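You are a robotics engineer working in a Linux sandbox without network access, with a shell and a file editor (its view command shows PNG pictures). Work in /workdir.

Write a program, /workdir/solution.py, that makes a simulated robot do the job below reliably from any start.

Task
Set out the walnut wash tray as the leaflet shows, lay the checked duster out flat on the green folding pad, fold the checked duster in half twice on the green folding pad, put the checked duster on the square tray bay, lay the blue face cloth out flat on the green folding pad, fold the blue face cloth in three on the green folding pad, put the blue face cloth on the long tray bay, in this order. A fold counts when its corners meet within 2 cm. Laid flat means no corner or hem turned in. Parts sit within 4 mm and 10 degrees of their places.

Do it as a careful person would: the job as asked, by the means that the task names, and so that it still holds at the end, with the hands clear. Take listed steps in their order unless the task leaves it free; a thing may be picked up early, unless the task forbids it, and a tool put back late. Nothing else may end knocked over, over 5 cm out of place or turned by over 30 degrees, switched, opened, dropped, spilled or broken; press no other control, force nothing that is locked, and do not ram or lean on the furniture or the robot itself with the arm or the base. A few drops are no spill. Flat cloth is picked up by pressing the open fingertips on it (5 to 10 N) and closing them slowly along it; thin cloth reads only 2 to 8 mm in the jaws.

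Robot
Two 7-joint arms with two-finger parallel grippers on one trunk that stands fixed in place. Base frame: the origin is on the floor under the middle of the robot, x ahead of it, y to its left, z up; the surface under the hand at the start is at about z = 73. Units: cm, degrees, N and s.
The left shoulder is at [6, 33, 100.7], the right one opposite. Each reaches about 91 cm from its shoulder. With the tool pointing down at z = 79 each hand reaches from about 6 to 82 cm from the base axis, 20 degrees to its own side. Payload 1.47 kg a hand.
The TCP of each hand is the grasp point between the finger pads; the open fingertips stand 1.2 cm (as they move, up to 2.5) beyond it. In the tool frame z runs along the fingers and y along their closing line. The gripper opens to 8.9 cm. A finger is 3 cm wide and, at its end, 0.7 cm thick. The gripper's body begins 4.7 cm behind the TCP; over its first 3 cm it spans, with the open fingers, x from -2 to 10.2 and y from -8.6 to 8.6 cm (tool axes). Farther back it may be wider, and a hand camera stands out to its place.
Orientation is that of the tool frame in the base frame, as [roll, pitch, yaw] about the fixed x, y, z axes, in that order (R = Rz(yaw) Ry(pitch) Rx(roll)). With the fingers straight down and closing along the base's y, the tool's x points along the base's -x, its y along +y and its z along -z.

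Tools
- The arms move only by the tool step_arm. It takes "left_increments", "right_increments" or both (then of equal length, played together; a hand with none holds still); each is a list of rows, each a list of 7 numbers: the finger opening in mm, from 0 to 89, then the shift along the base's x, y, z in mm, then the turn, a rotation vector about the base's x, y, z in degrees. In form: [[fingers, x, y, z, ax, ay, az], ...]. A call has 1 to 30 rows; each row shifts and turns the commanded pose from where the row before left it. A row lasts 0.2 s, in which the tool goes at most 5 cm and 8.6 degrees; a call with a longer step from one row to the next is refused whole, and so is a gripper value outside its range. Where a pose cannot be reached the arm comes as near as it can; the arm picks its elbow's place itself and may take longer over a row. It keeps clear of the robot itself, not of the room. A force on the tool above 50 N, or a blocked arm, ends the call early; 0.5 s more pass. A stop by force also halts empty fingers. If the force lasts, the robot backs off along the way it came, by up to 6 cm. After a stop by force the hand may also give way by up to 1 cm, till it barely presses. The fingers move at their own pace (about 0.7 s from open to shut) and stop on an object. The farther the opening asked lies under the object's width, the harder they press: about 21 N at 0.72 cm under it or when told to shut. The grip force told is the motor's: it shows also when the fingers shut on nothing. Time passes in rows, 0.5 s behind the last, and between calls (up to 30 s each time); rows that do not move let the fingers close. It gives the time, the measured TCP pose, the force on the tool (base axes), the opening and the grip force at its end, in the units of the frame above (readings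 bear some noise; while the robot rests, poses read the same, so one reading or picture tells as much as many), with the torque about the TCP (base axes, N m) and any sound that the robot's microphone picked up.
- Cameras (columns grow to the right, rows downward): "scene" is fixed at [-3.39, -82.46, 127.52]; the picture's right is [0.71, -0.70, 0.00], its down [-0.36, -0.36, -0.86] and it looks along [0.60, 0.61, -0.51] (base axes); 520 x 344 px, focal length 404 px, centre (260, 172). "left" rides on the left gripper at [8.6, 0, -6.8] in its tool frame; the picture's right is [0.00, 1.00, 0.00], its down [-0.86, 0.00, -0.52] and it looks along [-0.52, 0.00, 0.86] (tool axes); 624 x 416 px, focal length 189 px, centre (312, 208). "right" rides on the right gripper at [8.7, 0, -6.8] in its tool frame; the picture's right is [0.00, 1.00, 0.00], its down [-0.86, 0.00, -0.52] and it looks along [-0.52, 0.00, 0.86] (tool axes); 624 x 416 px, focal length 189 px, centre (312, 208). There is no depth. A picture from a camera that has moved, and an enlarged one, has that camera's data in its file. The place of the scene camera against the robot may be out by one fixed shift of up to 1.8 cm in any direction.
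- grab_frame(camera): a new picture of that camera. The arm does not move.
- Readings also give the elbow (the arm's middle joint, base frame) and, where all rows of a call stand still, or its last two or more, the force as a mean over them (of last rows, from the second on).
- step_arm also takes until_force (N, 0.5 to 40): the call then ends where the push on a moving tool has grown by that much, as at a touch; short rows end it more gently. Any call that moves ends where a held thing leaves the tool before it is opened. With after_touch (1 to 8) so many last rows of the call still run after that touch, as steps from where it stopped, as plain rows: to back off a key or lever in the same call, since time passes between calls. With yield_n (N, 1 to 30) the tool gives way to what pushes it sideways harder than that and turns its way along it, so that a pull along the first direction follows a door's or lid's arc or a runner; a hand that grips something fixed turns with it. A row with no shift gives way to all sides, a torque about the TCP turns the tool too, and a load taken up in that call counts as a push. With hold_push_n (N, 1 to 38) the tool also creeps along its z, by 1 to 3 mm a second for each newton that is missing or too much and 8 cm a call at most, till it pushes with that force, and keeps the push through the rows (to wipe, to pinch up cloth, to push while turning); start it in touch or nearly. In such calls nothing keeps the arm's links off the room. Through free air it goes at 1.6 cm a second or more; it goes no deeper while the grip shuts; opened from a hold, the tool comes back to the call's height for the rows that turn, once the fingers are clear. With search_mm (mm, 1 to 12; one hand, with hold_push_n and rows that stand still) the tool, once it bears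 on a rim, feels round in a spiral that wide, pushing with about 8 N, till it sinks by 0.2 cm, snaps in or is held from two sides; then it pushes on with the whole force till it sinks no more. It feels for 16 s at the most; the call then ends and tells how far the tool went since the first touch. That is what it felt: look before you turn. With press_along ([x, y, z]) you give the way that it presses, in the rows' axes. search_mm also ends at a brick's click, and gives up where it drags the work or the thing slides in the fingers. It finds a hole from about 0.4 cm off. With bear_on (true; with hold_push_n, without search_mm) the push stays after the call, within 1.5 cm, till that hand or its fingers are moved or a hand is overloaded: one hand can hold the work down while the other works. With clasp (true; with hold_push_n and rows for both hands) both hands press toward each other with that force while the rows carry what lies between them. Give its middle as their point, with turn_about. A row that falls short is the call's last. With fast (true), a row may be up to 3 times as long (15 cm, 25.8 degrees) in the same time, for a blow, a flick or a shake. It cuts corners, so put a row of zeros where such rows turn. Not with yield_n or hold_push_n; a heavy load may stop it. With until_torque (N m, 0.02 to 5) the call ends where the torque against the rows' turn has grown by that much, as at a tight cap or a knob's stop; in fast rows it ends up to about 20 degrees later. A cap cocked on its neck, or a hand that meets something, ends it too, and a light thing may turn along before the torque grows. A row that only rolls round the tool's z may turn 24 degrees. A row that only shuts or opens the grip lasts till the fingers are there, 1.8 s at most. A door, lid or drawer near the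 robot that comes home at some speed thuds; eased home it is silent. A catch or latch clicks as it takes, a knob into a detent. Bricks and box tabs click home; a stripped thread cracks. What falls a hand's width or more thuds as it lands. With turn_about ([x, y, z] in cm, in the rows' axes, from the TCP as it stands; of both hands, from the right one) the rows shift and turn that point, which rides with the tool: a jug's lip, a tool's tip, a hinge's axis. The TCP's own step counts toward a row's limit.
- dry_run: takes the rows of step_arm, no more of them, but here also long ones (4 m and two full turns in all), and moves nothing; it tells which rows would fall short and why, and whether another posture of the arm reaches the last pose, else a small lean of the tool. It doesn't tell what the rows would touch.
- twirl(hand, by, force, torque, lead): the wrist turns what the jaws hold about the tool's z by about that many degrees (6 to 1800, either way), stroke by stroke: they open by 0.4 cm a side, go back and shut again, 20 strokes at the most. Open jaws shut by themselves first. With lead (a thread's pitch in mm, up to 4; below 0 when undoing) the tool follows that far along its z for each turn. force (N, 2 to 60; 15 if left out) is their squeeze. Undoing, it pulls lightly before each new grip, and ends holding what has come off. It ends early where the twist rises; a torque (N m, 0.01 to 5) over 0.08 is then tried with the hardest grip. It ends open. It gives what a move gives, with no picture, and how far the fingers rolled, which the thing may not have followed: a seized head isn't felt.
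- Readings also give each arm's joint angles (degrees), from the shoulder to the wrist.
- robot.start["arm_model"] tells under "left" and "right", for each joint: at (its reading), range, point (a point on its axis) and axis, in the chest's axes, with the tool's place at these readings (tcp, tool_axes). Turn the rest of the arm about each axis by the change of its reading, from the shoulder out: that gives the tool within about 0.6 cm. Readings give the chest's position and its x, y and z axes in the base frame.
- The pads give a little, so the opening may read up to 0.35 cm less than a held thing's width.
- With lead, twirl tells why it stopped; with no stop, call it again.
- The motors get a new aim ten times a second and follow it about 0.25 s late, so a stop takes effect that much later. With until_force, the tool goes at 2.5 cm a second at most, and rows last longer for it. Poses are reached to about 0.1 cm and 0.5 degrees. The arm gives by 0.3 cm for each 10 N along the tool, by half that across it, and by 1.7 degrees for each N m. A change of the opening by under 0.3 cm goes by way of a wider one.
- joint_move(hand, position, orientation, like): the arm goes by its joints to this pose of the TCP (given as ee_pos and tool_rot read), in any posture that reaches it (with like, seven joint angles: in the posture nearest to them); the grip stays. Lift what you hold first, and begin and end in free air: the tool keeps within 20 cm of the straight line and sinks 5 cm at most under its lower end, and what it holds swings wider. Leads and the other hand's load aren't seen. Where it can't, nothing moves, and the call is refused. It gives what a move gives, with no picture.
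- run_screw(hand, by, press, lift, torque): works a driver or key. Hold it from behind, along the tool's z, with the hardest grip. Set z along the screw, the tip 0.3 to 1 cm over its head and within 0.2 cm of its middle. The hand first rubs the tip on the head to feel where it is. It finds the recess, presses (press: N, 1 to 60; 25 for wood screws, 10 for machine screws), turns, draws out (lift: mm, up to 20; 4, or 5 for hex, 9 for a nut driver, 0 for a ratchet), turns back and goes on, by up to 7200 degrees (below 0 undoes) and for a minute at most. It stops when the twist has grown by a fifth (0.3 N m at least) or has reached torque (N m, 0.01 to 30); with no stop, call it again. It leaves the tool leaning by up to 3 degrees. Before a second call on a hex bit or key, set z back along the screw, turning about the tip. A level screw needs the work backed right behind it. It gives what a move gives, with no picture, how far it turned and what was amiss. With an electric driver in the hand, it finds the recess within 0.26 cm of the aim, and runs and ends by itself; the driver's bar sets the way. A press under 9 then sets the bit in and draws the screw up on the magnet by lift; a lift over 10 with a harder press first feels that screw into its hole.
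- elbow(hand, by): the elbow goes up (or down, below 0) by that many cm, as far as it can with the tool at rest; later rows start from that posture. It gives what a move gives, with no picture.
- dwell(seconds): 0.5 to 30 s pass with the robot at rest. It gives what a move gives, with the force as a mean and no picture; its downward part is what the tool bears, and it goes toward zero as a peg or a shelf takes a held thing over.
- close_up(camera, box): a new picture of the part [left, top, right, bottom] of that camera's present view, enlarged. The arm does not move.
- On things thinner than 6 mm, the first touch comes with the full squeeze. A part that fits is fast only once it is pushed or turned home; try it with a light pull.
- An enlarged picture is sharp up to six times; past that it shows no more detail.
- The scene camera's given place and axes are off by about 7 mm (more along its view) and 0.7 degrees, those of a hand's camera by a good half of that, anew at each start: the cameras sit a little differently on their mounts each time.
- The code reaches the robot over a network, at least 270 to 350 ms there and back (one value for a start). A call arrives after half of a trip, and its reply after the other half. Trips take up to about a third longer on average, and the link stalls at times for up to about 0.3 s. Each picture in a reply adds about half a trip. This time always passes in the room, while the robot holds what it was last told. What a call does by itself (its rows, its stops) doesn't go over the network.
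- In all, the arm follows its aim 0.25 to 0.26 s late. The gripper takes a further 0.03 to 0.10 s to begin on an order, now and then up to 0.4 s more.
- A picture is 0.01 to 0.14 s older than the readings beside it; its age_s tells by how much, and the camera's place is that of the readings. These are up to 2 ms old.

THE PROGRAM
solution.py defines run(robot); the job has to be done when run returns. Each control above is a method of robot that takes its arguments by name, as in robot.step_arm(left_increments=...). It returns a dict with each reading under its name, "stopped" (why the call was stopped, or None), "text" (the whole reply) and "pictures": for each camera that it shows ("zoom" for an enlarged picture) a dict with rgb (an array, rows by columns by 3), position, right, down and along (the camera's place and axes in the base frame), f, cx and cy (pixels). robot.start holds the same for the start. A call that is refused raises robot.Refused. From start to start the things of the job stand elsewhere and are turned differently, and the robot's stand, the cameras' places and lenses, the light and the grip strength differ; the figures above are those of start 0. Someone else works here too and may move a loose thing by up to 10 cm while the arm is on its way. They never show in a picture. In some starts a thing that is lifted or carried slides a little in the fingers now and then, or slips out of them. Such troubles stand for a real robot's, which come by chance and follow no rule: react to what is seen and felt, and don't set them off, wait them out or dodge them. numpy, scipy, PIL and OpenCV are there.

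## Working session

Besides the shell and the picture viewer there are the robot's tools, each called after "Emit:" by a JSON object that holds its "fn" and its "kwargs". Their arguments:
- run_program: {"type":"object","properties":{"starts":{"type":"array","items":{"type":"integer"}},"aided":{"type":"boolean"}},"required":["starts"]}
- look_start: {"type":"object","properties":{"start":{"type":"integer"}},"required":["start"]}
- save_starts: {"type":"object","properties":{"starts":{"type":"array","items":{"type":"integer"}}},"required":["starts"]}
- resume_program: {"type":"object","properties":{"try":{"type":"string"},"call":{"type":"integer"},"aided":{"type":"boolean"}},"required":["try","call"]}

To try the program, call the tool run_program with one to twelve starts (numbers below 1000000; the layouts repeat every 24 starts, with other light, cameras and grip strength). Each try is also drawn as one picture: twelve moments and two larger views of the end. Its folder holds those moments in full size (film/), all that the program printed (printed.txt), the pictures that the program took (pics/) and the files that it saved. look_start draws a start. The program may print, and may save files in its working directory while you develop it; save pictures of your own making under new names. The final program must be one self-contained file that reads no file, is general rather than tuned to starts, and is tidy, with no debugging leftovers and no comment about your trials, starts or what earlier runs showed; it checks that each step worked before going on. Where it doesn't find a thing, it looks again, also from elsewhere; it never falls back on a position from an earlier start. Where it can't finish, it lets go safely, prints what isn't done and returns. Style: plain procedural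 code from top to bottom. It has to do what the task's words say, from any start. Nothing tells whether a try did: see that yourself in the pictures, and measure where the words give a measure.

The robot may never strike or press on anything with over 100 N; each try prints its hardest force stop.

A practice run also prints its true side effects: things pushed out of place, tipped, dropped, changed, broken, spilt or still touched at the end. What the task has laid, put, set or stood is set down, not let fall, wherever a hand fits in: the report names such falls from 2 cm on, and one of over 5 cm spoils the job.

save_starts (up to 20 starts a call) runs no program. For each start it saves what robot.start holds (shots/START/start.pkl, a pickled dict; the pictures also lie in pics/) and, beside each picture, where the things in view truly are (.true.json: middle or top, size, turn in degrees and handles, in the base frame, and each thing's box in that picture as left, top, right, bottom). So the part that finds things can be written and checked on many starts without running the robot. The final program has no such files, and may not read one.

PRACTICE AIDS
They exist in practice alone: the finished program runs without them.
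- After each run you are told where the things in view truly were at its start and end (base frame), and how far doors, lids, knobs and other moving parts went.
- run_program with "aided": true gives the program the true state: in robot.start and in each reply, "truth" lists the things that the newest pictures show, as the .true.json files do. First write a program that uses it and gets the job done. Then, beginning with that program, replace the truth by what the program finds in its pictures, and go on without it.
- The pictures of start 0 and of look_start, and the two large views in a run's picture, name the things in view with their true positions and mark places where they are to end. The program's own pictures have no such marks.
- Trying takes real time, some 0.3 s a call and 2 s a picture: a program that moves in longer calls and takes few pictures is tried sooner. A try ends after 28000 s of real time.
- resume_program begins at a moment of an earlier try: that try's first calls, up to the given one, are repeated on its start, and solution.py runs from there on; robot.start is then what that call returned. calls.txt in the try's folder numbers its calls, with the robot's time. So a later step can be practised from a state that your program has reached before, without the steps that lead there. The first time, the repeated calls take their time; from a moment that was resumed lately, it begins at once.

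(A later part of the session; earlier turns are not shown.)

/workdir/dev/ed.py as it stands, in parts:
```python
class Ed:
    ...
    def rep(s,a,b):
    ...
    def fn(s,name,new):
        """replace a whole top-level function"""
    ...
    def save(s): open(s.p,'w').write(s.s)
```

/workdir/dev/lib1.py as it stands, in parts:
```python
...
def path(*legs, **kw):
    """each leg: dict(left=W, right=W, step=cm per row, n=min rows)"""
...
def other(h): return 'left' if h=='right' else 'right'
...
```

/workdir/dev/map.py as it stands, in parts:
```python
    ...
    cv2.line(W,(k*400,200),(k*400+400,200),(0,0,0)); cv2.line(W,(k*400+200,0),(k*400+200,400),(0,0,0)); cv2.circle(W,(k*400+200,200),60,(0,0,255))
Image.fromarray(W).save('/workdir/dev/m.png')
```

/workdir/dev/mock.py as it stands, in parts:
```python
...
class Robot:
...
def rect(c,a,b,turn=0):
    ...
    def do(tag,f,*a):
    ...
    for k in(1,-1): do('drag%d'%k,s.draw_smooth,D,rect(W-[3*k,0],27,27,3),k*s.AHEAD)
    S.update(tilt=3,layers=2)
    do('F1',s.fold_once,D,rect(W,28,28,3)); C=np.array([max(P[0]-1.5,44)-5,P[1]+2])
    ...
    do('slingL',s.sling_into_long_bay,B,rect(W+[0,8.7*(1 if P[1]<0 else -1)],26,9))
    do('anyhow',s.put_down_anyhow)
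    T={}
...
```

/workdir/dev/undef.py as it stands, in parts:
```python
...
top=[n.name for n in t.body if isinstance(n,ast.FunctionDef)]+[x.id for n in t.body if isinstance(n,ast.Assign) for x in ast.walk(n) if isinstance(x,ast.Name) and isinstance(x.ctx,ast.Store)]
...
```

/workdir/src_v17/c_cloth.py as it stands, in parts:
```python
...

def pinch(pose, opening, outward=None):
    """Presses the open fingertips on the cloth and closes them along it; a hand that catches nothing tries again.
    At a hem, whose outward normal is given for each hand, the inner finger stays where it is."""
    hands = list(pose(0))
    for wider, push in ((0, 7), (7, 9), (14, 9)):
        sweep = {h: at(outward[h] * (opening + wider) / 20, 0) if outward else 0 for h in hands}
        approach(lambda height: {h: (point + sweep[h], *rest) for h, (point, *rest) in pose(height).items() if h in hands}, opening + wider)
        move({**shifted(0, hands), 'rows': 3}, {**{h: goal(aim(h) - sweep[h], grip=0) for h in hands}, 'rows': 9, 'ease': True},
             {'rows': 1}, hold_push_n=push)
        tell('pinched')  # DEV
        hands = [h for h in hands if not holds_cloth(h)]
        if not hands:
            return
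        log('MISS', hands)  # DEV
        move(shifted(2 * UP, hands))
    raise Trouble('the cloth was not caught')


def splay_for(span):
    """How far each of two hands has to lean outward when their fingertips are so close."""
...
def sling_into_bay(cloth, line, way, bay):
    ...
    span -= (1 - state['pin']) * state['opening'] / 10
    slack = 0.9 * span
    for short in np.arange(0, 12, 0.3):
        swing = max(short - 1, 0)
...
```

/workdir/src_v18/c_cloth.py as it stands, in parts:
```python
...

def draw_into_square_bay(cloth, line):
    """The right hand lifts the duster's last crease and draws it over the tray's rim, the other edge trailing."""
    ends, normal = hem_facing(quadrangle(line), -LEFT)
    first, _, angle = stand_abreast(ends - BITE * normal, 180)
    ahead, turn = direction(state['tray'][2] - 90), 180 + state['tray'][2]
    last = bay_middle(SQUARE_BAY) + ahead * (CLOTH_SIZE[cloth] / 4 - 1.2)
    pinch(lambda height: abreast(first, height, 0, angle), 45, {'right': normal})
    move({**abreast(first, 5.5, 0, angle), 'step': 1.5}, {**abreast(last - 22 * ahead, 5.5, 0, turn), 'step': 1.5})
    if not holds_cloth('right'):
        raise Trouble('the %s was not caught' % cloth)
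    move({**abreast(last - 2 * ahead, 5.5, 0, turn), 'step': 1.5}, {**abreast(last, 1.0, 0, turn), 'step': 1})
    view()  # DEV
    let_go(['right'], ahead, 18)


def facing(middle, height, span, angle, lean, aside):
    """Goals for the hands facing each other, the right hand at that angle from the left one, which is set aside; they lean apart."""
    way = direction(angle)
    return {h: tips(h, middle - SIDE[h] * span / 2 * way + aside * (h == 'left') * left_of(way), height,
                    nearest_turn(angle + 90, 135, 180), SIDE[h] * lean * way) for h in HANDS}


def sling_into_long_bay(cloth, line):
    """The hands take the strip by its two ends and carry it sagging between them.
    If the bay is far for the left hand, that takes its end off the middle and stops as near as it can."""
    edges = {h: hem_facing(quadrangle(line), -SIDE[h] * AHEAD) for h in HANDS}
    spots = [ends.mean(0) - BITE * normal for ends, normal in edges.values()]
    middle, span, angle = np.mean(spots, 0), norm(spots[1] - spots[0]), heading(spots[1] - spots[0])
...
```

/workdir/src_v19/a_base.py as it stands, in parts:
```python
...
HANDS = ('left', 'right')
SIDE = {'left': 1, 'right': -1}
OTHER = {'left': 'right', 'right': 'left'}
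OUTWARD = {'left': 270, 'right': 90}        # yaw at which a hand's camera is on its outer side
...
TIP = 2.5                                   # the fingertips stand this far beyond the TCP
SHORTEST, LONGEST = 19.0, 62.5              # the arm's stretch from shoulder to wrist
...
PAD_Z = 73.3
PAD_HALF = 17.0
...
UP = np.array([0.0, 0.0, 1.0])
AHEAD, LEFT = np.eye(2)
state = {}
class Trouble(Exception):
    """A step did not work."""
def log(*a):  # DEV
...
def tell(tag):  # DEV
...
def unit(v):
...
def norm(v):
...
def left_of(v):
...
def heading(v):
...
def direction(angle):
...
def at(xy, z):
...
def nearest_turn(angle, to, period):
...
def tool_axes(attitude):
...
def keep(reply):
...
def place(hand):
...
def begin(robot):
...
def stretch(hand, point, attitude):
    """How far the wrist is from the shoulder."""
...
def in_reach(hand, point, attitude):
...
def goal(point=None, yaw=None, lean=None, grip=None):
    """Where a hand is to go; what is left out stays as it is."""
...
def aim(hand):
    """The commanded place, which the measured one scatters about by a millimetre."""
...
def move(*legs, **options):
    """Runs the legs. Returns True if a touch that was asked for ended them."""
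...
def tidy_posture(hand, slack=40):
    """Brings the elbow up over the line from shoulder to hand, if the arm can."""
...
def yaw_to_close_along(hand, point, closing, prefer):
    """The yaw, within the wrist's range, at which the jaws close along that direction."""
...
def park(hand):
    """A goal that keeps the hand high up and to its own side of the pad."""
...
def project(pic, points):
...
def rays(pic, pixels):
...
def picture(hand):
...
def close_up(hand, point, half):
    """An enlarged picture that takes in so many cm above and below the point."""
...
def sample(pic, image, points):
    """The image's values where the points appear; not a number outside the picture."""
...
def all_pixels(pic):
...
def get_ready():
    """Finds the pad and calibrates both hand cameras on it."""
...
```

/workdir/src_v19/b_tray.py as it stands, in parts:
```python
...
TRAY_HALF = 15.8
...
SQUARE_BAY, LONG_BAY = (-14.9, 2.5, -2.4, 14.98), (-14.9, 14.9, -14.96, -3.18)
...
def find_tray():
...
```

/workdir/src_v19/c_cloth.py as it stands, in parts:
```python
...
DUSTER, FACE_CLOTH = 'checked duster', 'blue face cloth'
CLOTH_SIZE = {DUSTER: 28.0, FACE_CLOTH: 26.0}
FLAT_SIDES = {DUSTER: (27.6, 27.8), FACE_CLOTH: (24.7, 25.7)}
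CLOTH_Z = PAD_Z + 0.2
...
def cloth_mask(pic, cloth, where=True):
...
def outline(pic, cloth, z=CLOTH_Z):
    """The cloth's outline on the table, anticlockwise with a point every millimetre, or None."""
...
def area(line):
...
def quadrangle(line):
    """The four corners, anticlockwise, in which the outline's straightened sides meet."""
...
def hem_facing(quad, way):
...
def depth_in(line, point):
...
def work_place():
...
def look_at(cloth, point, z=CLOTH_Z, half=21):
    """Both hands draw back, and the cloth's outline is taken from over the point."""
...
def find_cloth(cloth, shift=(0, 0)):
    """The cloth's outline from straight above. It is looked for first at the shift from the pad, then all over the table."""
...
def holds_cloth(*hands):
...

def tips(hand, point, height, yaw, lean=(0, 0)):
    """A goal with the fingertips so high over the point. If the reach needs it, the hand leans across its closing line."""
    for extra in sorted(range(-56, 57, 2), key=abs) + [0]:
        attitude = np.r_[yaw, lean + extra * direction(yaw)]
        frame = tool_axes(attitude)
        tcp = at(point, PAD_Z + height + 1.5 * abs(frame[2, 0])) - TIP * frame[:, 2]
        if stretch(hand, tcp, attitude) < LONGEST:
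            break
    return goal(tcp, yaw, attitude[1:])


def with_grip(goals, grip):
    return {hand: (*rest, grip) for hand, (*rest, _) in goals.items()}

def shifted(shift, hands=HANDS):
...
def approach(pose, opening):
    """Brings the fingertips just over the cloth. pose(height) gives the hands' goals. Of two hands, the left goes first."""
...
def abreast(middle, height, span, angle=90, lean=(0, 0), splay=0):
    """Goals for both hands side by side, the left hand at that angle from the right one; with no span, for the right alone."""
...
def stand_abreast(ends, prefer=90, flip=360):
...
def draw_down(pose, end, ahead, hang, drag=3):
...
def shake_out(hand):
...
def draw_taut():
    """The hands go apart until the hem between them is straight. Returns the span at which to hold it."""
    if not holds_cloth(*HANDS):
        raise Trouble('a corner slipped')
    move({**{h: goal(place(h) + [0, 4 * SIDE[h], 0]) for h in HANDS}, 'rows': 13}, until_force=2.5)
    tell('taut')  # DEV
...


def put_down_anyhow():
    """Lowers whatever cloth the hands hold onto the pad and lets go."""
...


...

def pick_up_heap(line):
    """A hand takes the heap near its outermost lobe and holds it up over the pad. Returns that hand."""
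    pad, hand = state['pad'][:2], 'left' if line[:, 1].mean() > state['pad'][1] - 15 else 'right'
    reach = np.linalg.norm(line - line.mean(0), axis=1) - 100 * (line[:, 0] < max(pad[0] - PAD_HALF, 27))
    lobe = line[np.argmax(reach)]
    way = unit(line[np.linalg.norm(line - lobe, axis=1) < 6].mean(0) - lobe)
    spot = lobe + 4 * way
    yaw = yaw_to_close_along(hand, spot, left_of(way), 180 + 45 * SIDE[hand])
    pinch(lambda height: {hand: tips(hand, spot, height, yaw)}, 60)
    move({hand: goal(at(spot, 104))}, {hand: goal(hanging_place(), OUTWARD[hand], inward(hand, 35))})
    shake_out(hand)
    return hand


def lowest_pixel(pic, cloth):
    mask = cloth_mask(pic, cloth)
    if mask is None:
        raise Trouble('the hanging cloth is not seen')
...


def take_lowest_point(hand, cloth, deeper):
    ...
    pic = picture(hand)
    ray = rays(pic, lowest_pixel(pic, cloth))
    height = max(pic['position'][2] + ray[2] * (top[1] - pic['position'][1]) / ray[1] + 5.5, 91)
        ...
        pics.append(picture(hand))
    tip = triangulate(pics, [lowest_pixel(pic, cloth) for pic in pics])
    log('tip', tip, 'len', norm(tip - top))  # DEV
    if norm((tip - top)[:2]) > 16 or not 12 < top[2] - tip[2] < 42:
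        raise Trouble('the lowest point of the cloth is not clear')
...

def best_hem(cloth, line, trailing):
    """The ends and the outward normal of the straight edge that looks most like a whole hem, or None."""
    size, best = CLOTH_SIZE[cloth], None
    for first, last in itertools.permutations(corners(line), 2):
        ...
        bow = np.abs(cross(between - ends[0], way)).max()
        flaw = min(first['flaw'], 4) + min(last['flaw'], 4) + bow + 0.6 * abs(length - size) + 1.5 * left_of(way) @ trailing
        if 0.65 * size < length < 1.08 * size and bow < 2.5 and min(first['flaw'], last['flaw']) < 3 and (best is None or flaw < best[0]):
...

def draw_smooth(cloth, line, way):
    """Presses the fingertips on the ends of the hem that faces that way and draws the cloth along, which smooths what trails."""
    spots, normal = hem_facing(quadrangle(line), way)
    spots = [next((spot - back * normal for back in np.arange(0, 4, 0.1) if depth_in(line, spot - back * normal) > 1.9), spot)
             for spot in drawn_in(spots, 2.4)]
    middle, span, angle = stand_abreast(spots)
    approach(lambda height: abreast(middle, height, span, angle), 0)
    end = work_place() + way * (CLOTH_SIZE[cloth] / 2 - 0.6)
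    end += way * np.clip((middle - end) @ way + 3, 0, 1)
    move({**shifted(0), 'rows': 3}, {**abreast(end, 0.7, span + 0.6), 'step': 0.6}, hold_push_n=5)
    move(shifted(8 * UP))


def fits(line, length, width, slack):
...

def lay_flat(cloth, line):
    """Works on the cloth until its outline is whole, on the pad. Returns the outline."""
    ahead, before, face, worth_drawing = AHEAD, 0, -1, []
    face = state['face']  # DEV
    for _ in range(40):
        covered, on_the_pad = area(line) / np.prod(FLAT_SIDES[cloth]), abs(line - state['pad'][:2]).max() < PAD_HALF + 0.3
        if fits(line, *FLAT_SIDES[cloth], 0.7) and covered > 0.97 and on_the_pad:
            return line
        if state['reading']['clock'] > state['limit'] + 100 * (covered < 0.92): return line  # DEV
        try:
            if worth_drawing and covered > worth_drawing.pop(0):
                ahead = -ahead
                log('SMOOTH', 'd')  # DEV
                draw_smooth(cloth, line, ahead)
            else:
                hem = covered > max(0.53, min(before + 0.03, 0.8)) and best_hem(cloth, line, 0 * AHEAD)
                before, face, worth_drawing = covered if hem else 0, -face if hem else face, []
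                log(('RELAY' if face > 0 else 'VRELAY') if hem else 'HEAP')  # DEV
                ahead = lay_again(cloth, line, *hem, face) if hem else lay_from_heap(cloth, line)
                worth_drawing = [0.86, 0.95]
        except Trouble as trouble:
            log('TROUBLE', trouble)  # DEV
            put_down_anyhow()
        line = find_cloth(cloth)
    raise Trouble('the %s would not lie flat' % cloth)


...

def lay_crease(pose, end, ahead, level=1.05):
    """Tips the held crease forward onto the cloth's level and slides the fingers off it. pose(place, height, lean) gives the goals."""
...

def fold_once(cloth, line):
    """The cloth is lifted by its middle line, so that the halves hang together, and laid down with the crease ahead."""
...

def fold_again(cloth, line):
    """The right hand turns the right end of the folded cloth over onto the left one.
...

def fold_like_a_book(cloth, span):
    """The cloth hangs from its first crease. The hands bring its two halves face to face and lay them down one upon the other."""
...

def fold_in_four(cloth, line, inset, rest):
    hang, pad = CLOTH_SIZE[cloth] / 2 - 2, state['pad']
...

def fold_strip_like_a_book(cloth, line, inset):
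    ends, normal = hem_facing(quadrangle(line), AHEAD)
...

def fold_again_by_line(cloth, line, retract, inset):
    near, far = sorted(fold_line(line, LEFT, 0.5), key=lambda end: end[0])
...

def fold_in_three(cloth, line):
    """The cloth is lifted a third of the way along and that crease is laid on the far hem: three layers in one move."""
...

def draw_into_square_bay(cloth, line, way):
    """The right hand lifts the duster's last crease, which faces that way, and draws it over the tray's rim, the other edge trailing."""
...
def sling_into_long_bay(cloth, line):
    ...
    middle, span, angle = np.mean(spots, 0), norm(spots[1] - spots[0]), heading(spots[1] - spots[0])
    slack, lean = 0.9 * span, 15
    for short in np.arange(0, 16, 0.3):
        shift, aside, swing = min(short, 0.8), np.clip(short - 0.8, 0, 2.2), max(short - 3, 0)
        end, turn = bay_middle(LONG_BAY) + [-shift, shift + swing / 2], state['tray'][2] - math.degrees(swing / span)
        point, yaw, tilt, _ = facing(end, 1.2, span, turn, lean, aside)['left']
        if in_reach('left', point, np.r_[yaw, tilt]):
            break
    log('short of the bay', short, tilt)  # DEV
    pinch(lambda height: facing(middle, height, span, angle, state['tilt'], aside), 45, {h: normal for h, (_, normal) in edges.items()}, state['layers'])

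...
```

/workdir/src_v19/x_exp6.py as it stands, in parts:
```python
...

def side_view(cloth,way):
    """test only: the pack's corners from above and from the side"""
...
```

```bash
cd /workdir; cat > /tmp/e.py <<'E'
import sys; sys.path.insert(0,'/workdir/dev')
from ed import Ed
e=Ed('c_cloth.py')
e.fn('tips','''
def tips(hand, point, height, yaw, lean=(0, 0)):
    """A goal with the fingertips so high over the point. If the reach needs it, the hand leans across its closing line."""
    poses = []
    for extra in sorted(range(-56, 57, 2), key=abs):
        attitude = np.r_[yaw, lean + extra * direction(yaw)]
        frame = tool_axes(attitude)
        poses.append((at(point, PAD_Z + height + 1.5 * abs(frame[2, 0])) - TIP * frame[:, 2], attitude))
        if stretch(hand, *poses[-1]) < LONGEST:
            break
    tcp, attitude = min(poses, key=lambda pose: stretch(hand, *pose))
    return goal(tcp, yaw, attitude[1:])
''')
e.fn('pinch','''
def pinch(pose, opening, outward=None):
    """Presses the open fingertips on the cloth and closes them along it; a hand that catches nothing tries again.
    At an edge, whose outward normal is given for each hand, the inner finger stays put on the first try, while the outer one sweeps in."""
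    hands = list(pose(0))
    for wider, push in ((0, 7), (7, 9), (14, 9)):
        sweep = {h: at(outward[h] * opening / 20, 0) if outward and not wider else 0 for h in hands}
        approach(lambda height: {h: (point + sweep[h], *rest) for h, (point, *rest) in pose(height).items() if h in hands},
                 opening + wider)
        move({**shifted(0, hands), 'rows': 3}, {**{h: goal(aim(h) - sweep[h], grip=0) for h in hands}, 'rows': 9, 'ease': True},
             {'rows': 1}, hold_push_n=push)
        tell('pinched')  # DEV
        hands = [h for h in hands if not holds_cloth(h)]
        if not hands:
            return
        log('MISS', hands)  # DEV
        move(shifted(2 * UP, hands))
    raise Trouble('the cloth was not caught')
''')
e.fn('put_down_anyhow','''
def move_anyhow(*legs):
    try:
        move(*legs)
    except Trouble:
        pass


def lift_clear(hands):
    move_anyhow({**{h: goal(grip=89 if place(h)[2] > 82 else 35) for h in hands}, 'rows': 4})
    move_anyhow({h: goal(at(place(h), max(place(h)[2], 90))) for h in hands})
    for hand in hands:
        move_anyhow({hand: park(hand)})
        tidy_posture(hand)


def put_down_anyhow():
    """After a mishap: lowers whatever cloth is held, onto the pad if it hangs high, lets go and lifts the hands clear."""
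    holders = [h for h in HANDS if state['grip'][h] < 5 and holds_cloth(h)]
    if any(place(h)[2] > 86 for h in holders):
        if len(holders) == 1:
            lift_clear([OTHER[holders[0]]])
        middle, span = work_place(), 20 * (len(holders) - 1)
        move_anyhow({h: goal(at(place(h), max(place(h)[2], 104))) for h in holders},
                    *[{h: tips(h, middle + [x, SIDE[h] * span / 2], height, OUTWARD[h]) for h in holders} for x, height in ((-10, 28), (8, 2))])
    if holders:
        move_anyhow({h: goal(at(place(h), min(place(h)[2], 78.5))) for h in holders})
    lift_clear(HANDS)
''')
e.fn('pick_up_heap','''
def pick_up_heap(line):
    """A hand takes the heap near its outermost lobe, or in the tray well clear of the parts, and holds it up over the pad.
    Returns that hand."""
    pad, hand = state['pad'][:2], 'left' if line[:, 1].mean() > state['pad'][1] - 15 else 'right'
    reach = np.linalg.norm(line - line.mean(0), axis=1) - 100 * (line[:, 0] < max(pad[0] - PAD_HALF, 27))
    lobe = line[np.argmax(reach)]
    way = unit(line[np.linalg.norm(line - lobe, axis=1) < 6].mean(0) - lobe)
    spot, opening = lobe + 4 * way, 60
    yaw = yaw_to_close_along(hand, spot, left_of(way), 180 + 45 * SIDE[hand])
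    if max(abs(spot - state['tray'][:2])) < TRAY_HALF + 4:
        spot, opening, yaw = line[line[:, 0] < line[:, 0].min() + 10].mean(0) + AHEAD, 45, 180
    pinch(lambda height: {hand: tips(hand, spot, height, yaw)}, opening)
    move({hand: goal(at(spot, 104 if hand == 'left' else 114))}, {hand: goal(hanging_place(), OUTWARD[hand], inward(hand, 35))})
    shake_out(hand)
    return hand
''')
e.fn('lowest_pixel','''
def lowest_pixel(pic, cloth, top):
    """The lowest point in the picture of the cloth that hangs from the top."""
    ray = rays(pic, all_pixels(pic))
    mask = cloth_mask(pic, cloth, abs(pic['position'][0] + ray[..., 0] * (top[1] - pic['position'][1]) / ray[..., 1] - top[0]) < 16)
    if mask is None:
        raise Trouble('the hanging cloth is not seen')
    slope = ray[mask, 2] / np.abs(ray[mask, 1])
    return all_pixels(pic)[mask][slope < slope.min() + 1.5 / pic['f']].mean(0)
''')
e.rep("ray = rays(pic, lowest_pixel(pic, cloth))","ray = rays(pic, lowest_pixel(pic, cloth, top))")
e.rep("[lowest_pixel(pic, cloth) for pic in pics]","[lowest_pixel(pic, cloth, top) for pic in pics]")
e.rep("not 12 < top[2] - tip[2] < 42","not 9 < top[2] - tip[2] < 42")
e.rep("def best_hem(cloth, line, trailing):","def best_hem(cloth, line):")
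e.rep("+ 1.5 * left_of(way) @ trailing","+ 1.5 * abs(way @ AHEAD)")
e.rep('''most like a whole hem, or None."""''','''most like a whole hem, or None.
    Hems at the sides, which are awkward for two hands, count for less."""''')
e.rep('''    if not holds_cloth(*HANDS):
        let_go(HANDS, normal)
''','''    if not holds_cloth(*HANDS):
''')
e.fn('draw_smooth','''
def draw_smooth(cloth, line, way):
    """Presses the fingertips on the ends of the hem that faces that way and draws the cloth along, which smooths what trails."""
    spots, normal = hem_facing(quadrangle(line), way)
    spots = [next((spot - back * normal for back in np.arange(0, 4, 0.1) if depth_in(line, spot - back * normal) > 1.9), spot)
             for spot in drawn_in(spots, 2.4)]
    middle, span, angle = stand_abreast(spots)
    end = state['pad'][:2] + way * np.clip((middle - state['pad'][:2]) @ way + 3, CLOTH_SIZE[cloth] / 2 - 0.6, PAD_HALF - 2.9)
    lean = -AHEAD * np.clip(2.5 * (36 - end[0]), 0, 22)
    approach(lambda height: abreast(middle, height, span, angle, lean), 0)
    move({**shifted(0), 'rows': 3}, {**abreast(end, 0.7, span + 0.6, 90, lean), 'step': 0.6}, hold_push_n=5)
    move(shifted(8 * UP))
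''')
e.fn('lay_flat','''
def lay_flat(cloth, line):
    """Works on the cloth until its outline is whole, on the pad. Returns the outline."""
    ahead, before, face, worth_drawing = AHEAD, 0, 1, []
    for _ in range(50):
        covered, on_the_pad = area(line) / np.prod(FLAT_SIDES[cloth]), abs(line - state['pad'][:2]).max() < PAD_HALF + 0.5
        if fits(line, *FLAT_SIDES[cloth], 0.7) and covered > 0.97 and on_the_pad:
            return line
        if state['reading']['clock'] > state['limit'] + 120 * (covered < 0.955): return line  # DEV
        try:
            if worth_drawing and covered > worth_drawing.pop(0):
                ahead = -ahead
                log('SMOOTH', 'd')  # DEV
                draw_smooth(cloth, line, ahead)
            else:
                hem = covered > max(0.53, min(before + 0.03, 0.8)) and best_hem(cloth, line)
                before, face, worth_drawing = covered if hem else 0, -face if hem else face, []
                log(('RELAY' if face > 0 else 'VRELAY') if hem else 'HEAP')  # DEV
                ahead = lay_again(cloth, line, *hem, face) if hem else lay_from_heap(cloth, line)
                worth_drawing = [0.86, 0.95, 0.965]
        except Trouble as trouble:
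            log('TROUBLE', trouble)  # DEV
            put_down_anyhow()
        line = find_cloth(cloth)
    raise Trouble('the %s would not lie flat' % cloth)
''')
e.fn('lay_crease','''
def lay_crease(pose, end, ahead, level=1.05, tilt=40):
    """Tips the held crease forward onto the cloth's level and slides the fingers off it. pose(place, height, lean) gives the goals."""
    down = pose(end, level, -tilt * ahead)
    move({**down, 'step': 1})
    move({**with_grip(shifted(0, down), 22), 'rows': 4, 'ease': True}, {**shifted(at(3 * ahead, 3), down), 'step': 1.5},
         pose(end + 3 * ahead, 12))
''')
for f in ('fold_once','fold_again','fold_like_a_book','fold_strip_like_a_book','fold_again_by_line'): e.fn(f,'')
e.fn('book','''
def book(point, height, span, closed):
    """Goals for the hands as they close like a book, by that angle; point is the place of the right hand once they have.
    The left hand goes a little further ahead, as its half has to go round the outside of the second crease."""
    gap, turn = 3.5, math.radians(closed)
    bend = gap * math.pi / 2
    apart = (span - bend) * math.cos(turn) + bend * np.sinc(turn / math.pi)
    lean = max(2.9 * (15 + closed / 45 - apart), 0)
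    return {h: tips(h, point + (gap + SIDE[h] * apart) / 2 * LEFT + (h == 'left') * closed / 90 * state['lead'] * AHEAD, height,
                    OUTWARD[h] - SIDE[h] * closed, inward(h, lean)) for h in HANDS}
''')
e.fn('fold_in_four','''
def fold_in_four(cloth, line):
    """The cloth is lifted by its middle line and laid down in half. The hands keep hold of that crease,
    close like a book to bring its two halves face to face, and lay these down one upon the other."""
    hang, pad = CLOTH_SIZE[cloth] / 2 - 2.2, state['pad']
    end = np.array([max(pad[0] + 2, 44), pad[1]])
    span = lift_by_line(drawn_in(fold_line(line, AHEAD, 0.5), state['inset']), hang + 2, 90)[1]
    move(*draw_down(lambda point, height: abreast(point, height, span), end, AHEAD, hang, 2),
         {**abreast(end, 1, span), 'step': 1}, {'rows': 3}, {**abreast(end - 7 * AHEAD, hang, span), 'step': 2})
    end = np.array([max(pad[0] - 4, 42), pad[1] - 3])
    first, last = end + [-5, 3], end + (hang + 4) * LEFT
    move({**book(first, hang + 5, span, 0), 'step': 2},
         *[{**book(first + (last - first) * closed / 90, hang + 5, span, closed), 'rows': 3} for closed in range(15, 91, 15)], {'rows': 4})
    if not holds_cloth(*HANDS):
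        raise Trouble('the crease slipped')
    view()  # DEV
    move(*draw_down(lambda point, height: book(point, height, span, 90), end, -LEFT, hang, 2)[1:])
    move({'right': book(end, 1.05, span, 90)['right'], 'left': book(end, 2.2, span, 90)['left'], 'step': 1})
    move({'right': goal(grip=22), 'rows': 4, 'ease': True}, {**shifted(at(-3 * LEFT, 3), ['right']), 'step': 1.5}, {'right': park('right')})
    end = end + state['lead'] * AHEAD
    move({'left': tips('left', end + 1.5 * LEFT, 2.6, 180), 'step': 1})
    lay_crease(lambda point, height, lean=(0, 0): {'left': tips('left', point, height, 180, lean)}, end, -LEFT, 1.8)
''')
e.fn('fold_in_three','''
def cloth_end(hand, cloth, start, ahead):
    """The last point of the cloth on the pad, going from the start in that direction."""
    pic = picture(hand)
    mask, points = cloth_mask(pic, cloth), np.array([at(start + way * ahead, CLOTH_Z) for way in np.arange(4, 18, 0.1)])
    covered = [] if mask is None else points[sample(pic, mask.astype(float), points) > 0.5]
    if not len(covered):
        raise Trouble('the far hem is not seen')
    return covered[-1, :2]


def fold_in_three(cloth, line):
    """The cloth is lifted a third of the way along, and that crease is laid on the far hem: three layers in one move."""
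    ahead = LEFT if state['pad'][1] < 0 else -LEFT
    middle, span, first_angle = lift_by_line(drawn_in(fold_line(line, ahead, 1 / 3), 1.8), CLOTH_SIZE[cloth] / 3 - 1.7, crosswise())
    way = direction(first_angle)
    ahead = left_of(way) * np.sign(left_of(way) @ ahead)
    far = {h: cloth_end(h, cloth, middle + SIDE[h] * (span / 2 - 2) * way, ahead) for h in HANDS}
    log('far hem', [round(float((far[h] - middle) @ ahead), 1) for h in HANDS])  # DEV
    end, angle = (far['left'] + far['right']) / 2 - state['short'] * ahead, nearest_turn(heading(far['left'] - far['right']), first_angle, 360)

    def pose(point, height, lean=(0, 0)):
        return abreast(point, height, span, angle, lean)

    move(*[{**pose(end - back * ahead, height, -lean * ahead), 'step': 1.5} for back, height, lean in ((4.9, 6.5, 0), (1.5, 4.8, 5), (0.2, 2.8, 20))])
    lay_crease(pose, end, ahead)
''')
e.fn('draw_into_square_bay','''
def draw_into_square_bay(cloth, line):
    """The right hand lifts the duster's second crease and leads it round a bend and over the tray's rim, the hems trailing."""
    ends, normal = hem_facing(quadrangle(line), -AHEAD)
    bite, height, along = state['sled']
    first, ahead = ends.mean(0) - bite * normal, direction(state['tray'][2] - 90)
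    last = bay_middle(SQUARE_BAY) + ahead * (4.8 if not along else 7 - bite)
    turns = np.linspace(heading(normal) % 360, state['tray'][2] + 270, 7)
    bend = np.array([(12.5 - 0.7 * height) * direction(turn) - 8.5 * left_of(direction(turn)) for turn in turns])
    bend += first - bend[0]
    bend += normal * max((bend[-1] - last) @ left_of(ahead), 0)

    def pose(point, height, lean=(0, 0), turn=turns[-1]):
        return {'right': tips('right', point, height, turn - 90 + 90 * bool(along), lean)}

    pinch(lambda height: pose(first, height, turn=turns[0]), along or 10 * bite + 13, None if along else {'right': normal})
    move(*[{**pose(point, height, turn=turn), 'step': 1.2} for point, turn in zip([first, *bend], [turns[0], *turns])])
    if not holds_cloth('right'):
        raise Trouble('the %s was not caught' % cloth)
    view(10)  # DEV
    move({**pose(last - 14 * ahead, 5.5), 'step': 1.5}, {**pose(last - 2 * ahead, 5.5), 'step': 1.5})
    if along:
        move({**pose(last, 0.9), 'step': 1})
        move({'right': goal(grip=along + 4), 'rows': 7, 'ease': True}, shifted(9 * UP, ['right']))
    else:
        lay_crease(pose, last, ahead, 1.5, 30)
''')
e.rep('''        if in_reach('left', point, np.r_[yaw, tilt]):
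            break''','''        if stretch('left', point, np.r_[yaw, tilt]) < LONGEST + 1.5:
            break''')
e.rep("shift, aside, swing = min(short, 0.8), np.clip(short - 0.8, 0, 2.2), max(short - 3, 0)","shift, aside, swing = min(short, 1.2), np.clip(short - 1.2, 0, 2.2), max(short - 3.4, 0)")
e.rep("pinch(lambda height: facing(middle, height, span, angle, state['tilt'], aside), 45, {h: normal for h, (_, normal) in edges.items()}, state['layers'])","pinch(lambda height: facing(middle, height, span, angle, 5, aside), 45, {h: normal for h, (_, normal) in edges.items()})")
e.save()
E
python3 /tmp/e.py
python3 - <<'E'
s=open('/workdir/src/x_exp6.py').read()
head=s[:s.index('def side_view')]
open('/workdir/src/x_exp7.py','w').write(head+'''
def scene(p,half):
    pic=state['robot'].start['pictures']['scene']; pic={k:np.array(v,float) for k,v in pic.items() if k in('position','right','down','along','f','cx','cy')}
    c=project(pic,p); r=half*pic['f']/((p-pic['position'])@pic['along']); sz=np.array([1.5*r,r]); c=np.clip(c,sz,[520,344]-sz)
    keep(state['robot'].close_up(camera='scene',box=[int(v) for v in np.r_[c-sz,c+sz]]))
def attempt(f,*a):
    try: f(*a)
    except Exception as e:
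        import traceback; log('TROUBLE', e, traceback.format_exc()[-300:].replace('\\n','|')); put_down_anyhow()
def duster(k):
    cloth=DUSTER; state['limit']=300
    line=lay_flat(cloth,find_cloth(cloth,(2,26))); v=PLAN[k%6]; log('FOLD',v); state.update(lead=v[0],inset=(6.0,6.6)[k//6],sled=v[1:])
    fold_in_four(cloth,line)
    line=find_cloth(cloth); p=line.mean(0); close_up('left',at(p,74),10)
    move({'left':goal(at(p+[0,22],86),270,(0,-35),89)}); close_up('left',at(p+[0,6],74),8)
    draw_into_square_bay(cloth,line)
    look_at(cloth,bay_middle(SQUARE_BAY),74.2,11); move({'right':park('right')}); scene(at(bay_middle(SQUARE_BAY)-3*AHEAD,74.5),7)
def blue(k):
    cloth=FACE_CLOTH; state['limit']=state['reading']['clock']+230
    line=lay_flat(cloth,find_cloth(cloth,(14,30))); state['short']=(1.9,2.6)[k%2]; log('FOLD',state['short'])
    fold_in_three(cloth,line); line=find_cloth(cloth); p=line.mean(0); close_up('left',at(p,74),14); scene(at(p-11*AHEAD,74),5.5)
    sling_into_long_bay(cloth,line)
    look_at(cloth,bay_middle(LONG_BAY),74.2,16); scene(at(bay_middle(LONG_BAY)-10*AHEAD,74.5),6)
def run(robot):
    begin(robot)
    k=STARTS.index(layout())
    try:
        get_ready(); find_tray(); tell('ready')
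        attempt(duster,k); log('BLUE'); attempt(blue,k)
    except Exception as e:
        import traceback; log(traceback.format_exc()[-500:])
    tell('end'); pickle.dump(state['replies'],open('log.pkl','wb'))
STARTS=[0,1,6,12,16,3,2,9,13,15,10,22]
PLAN=[(1.8,3.2,4,0),(1.5,2.2,4,0),(1.5,2.2,8,0),(0.9,1.0,4,36),(0.9,1.9,4,40),(1.5,2.7,4,0)]
''')
m=open('/workdir/dev/mock.py').read()
i=m.index("    S.update(tilt=3"); j=m.index("    do('anyhow'")
m=m[:i]+'''    S.update(lead=1.5,inset=6.3,short=1.9)
    s.cloth_end=lambda h,c,start,ahead:start+9*ahead
    do('book',s.fold_in_four,D,rect(W,28,28,3))
    for k,v in enumerate(((3.2,4,0),(2.2,8,0),(1.0,4,36))):
        S['sled']=v; do('sled%d'%k,s.draw_into_square_bay,D,rect(np.array([max(P[0]-4,42)-1,P[1]+2]),14,14))
    do('Z',s.fold_in_three,B,rect(W,26,26,3))
    do('slingL',s.sling_into_long_bay,B,rect(W+[0,1*(1 if P[1]<0 else -1)],25,8))
    for k,L in enumerate((rect(P+[-6.2,-29.7],14,14),rect(P+[0,-45],25,8))): do('redo%d'%k,s.pick_up_heap,L)
'''+m[j:]
open('/workdir/dev/mock.py','w').write(m)
E
cat src/a_base.py src/b_tray.py src/c_cloth.py src/x_exp7.py > solution.py; python3 dev/undef.py; python3 dev/mock.py 2>&1 | cut -c1-260
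```

```text
undefined set()
unused ['set_out_tray', 'peek'] dups []
    short of the bay 9.9 [ -5.08063829 -57.7510789 ]
   book llean=55
   slingL llean=65 lfar=64.0
    short of the bay 0.8999999999999999 [ 15. -56.]
   slingL lfar=63.9 llean=58
   slingL llean=59 lfar=63.5
   slingL llean=54
```

```bash
cd /workdir; cat > /tmp/e.py <<'E'
import sys; sys.path.insert(0,'/workdir/dev')
from ed import Ed
e=Ed('c_cloth.py')
e.rep("    slack, lean = 0.9 * span, 15\n","    slack = 0.9 * span\n")
e.rep("        point, yaw, tilt, _ = facing(end, 1.2, span, turn, lean, aside)['left']","        lean = 15 + 2 * swing\n        point, yaw, tilt, _ = facing(end, 1.2, span, turn, lean, aside)['left']")
e.save()
E
python3 /tmp/e.py; cat src/a_base.py src/b_tray.py src/c_cloth.py src/x_exp7.py > solution.py;  python3 dev/mock.py 2>&1 | cut -c1-260
```

```text
    short of the bay 8.1 [  9.62472085 -60.32184305]
   book llean=55
   slingL lfar=64.0 llean=61
    short of the bay 0.8999999999999999 [ 15. -56.]
   slingL lfar=63.9 llean=58
   slingL llean=59 lfar=63.5
   slingL llean=54
```

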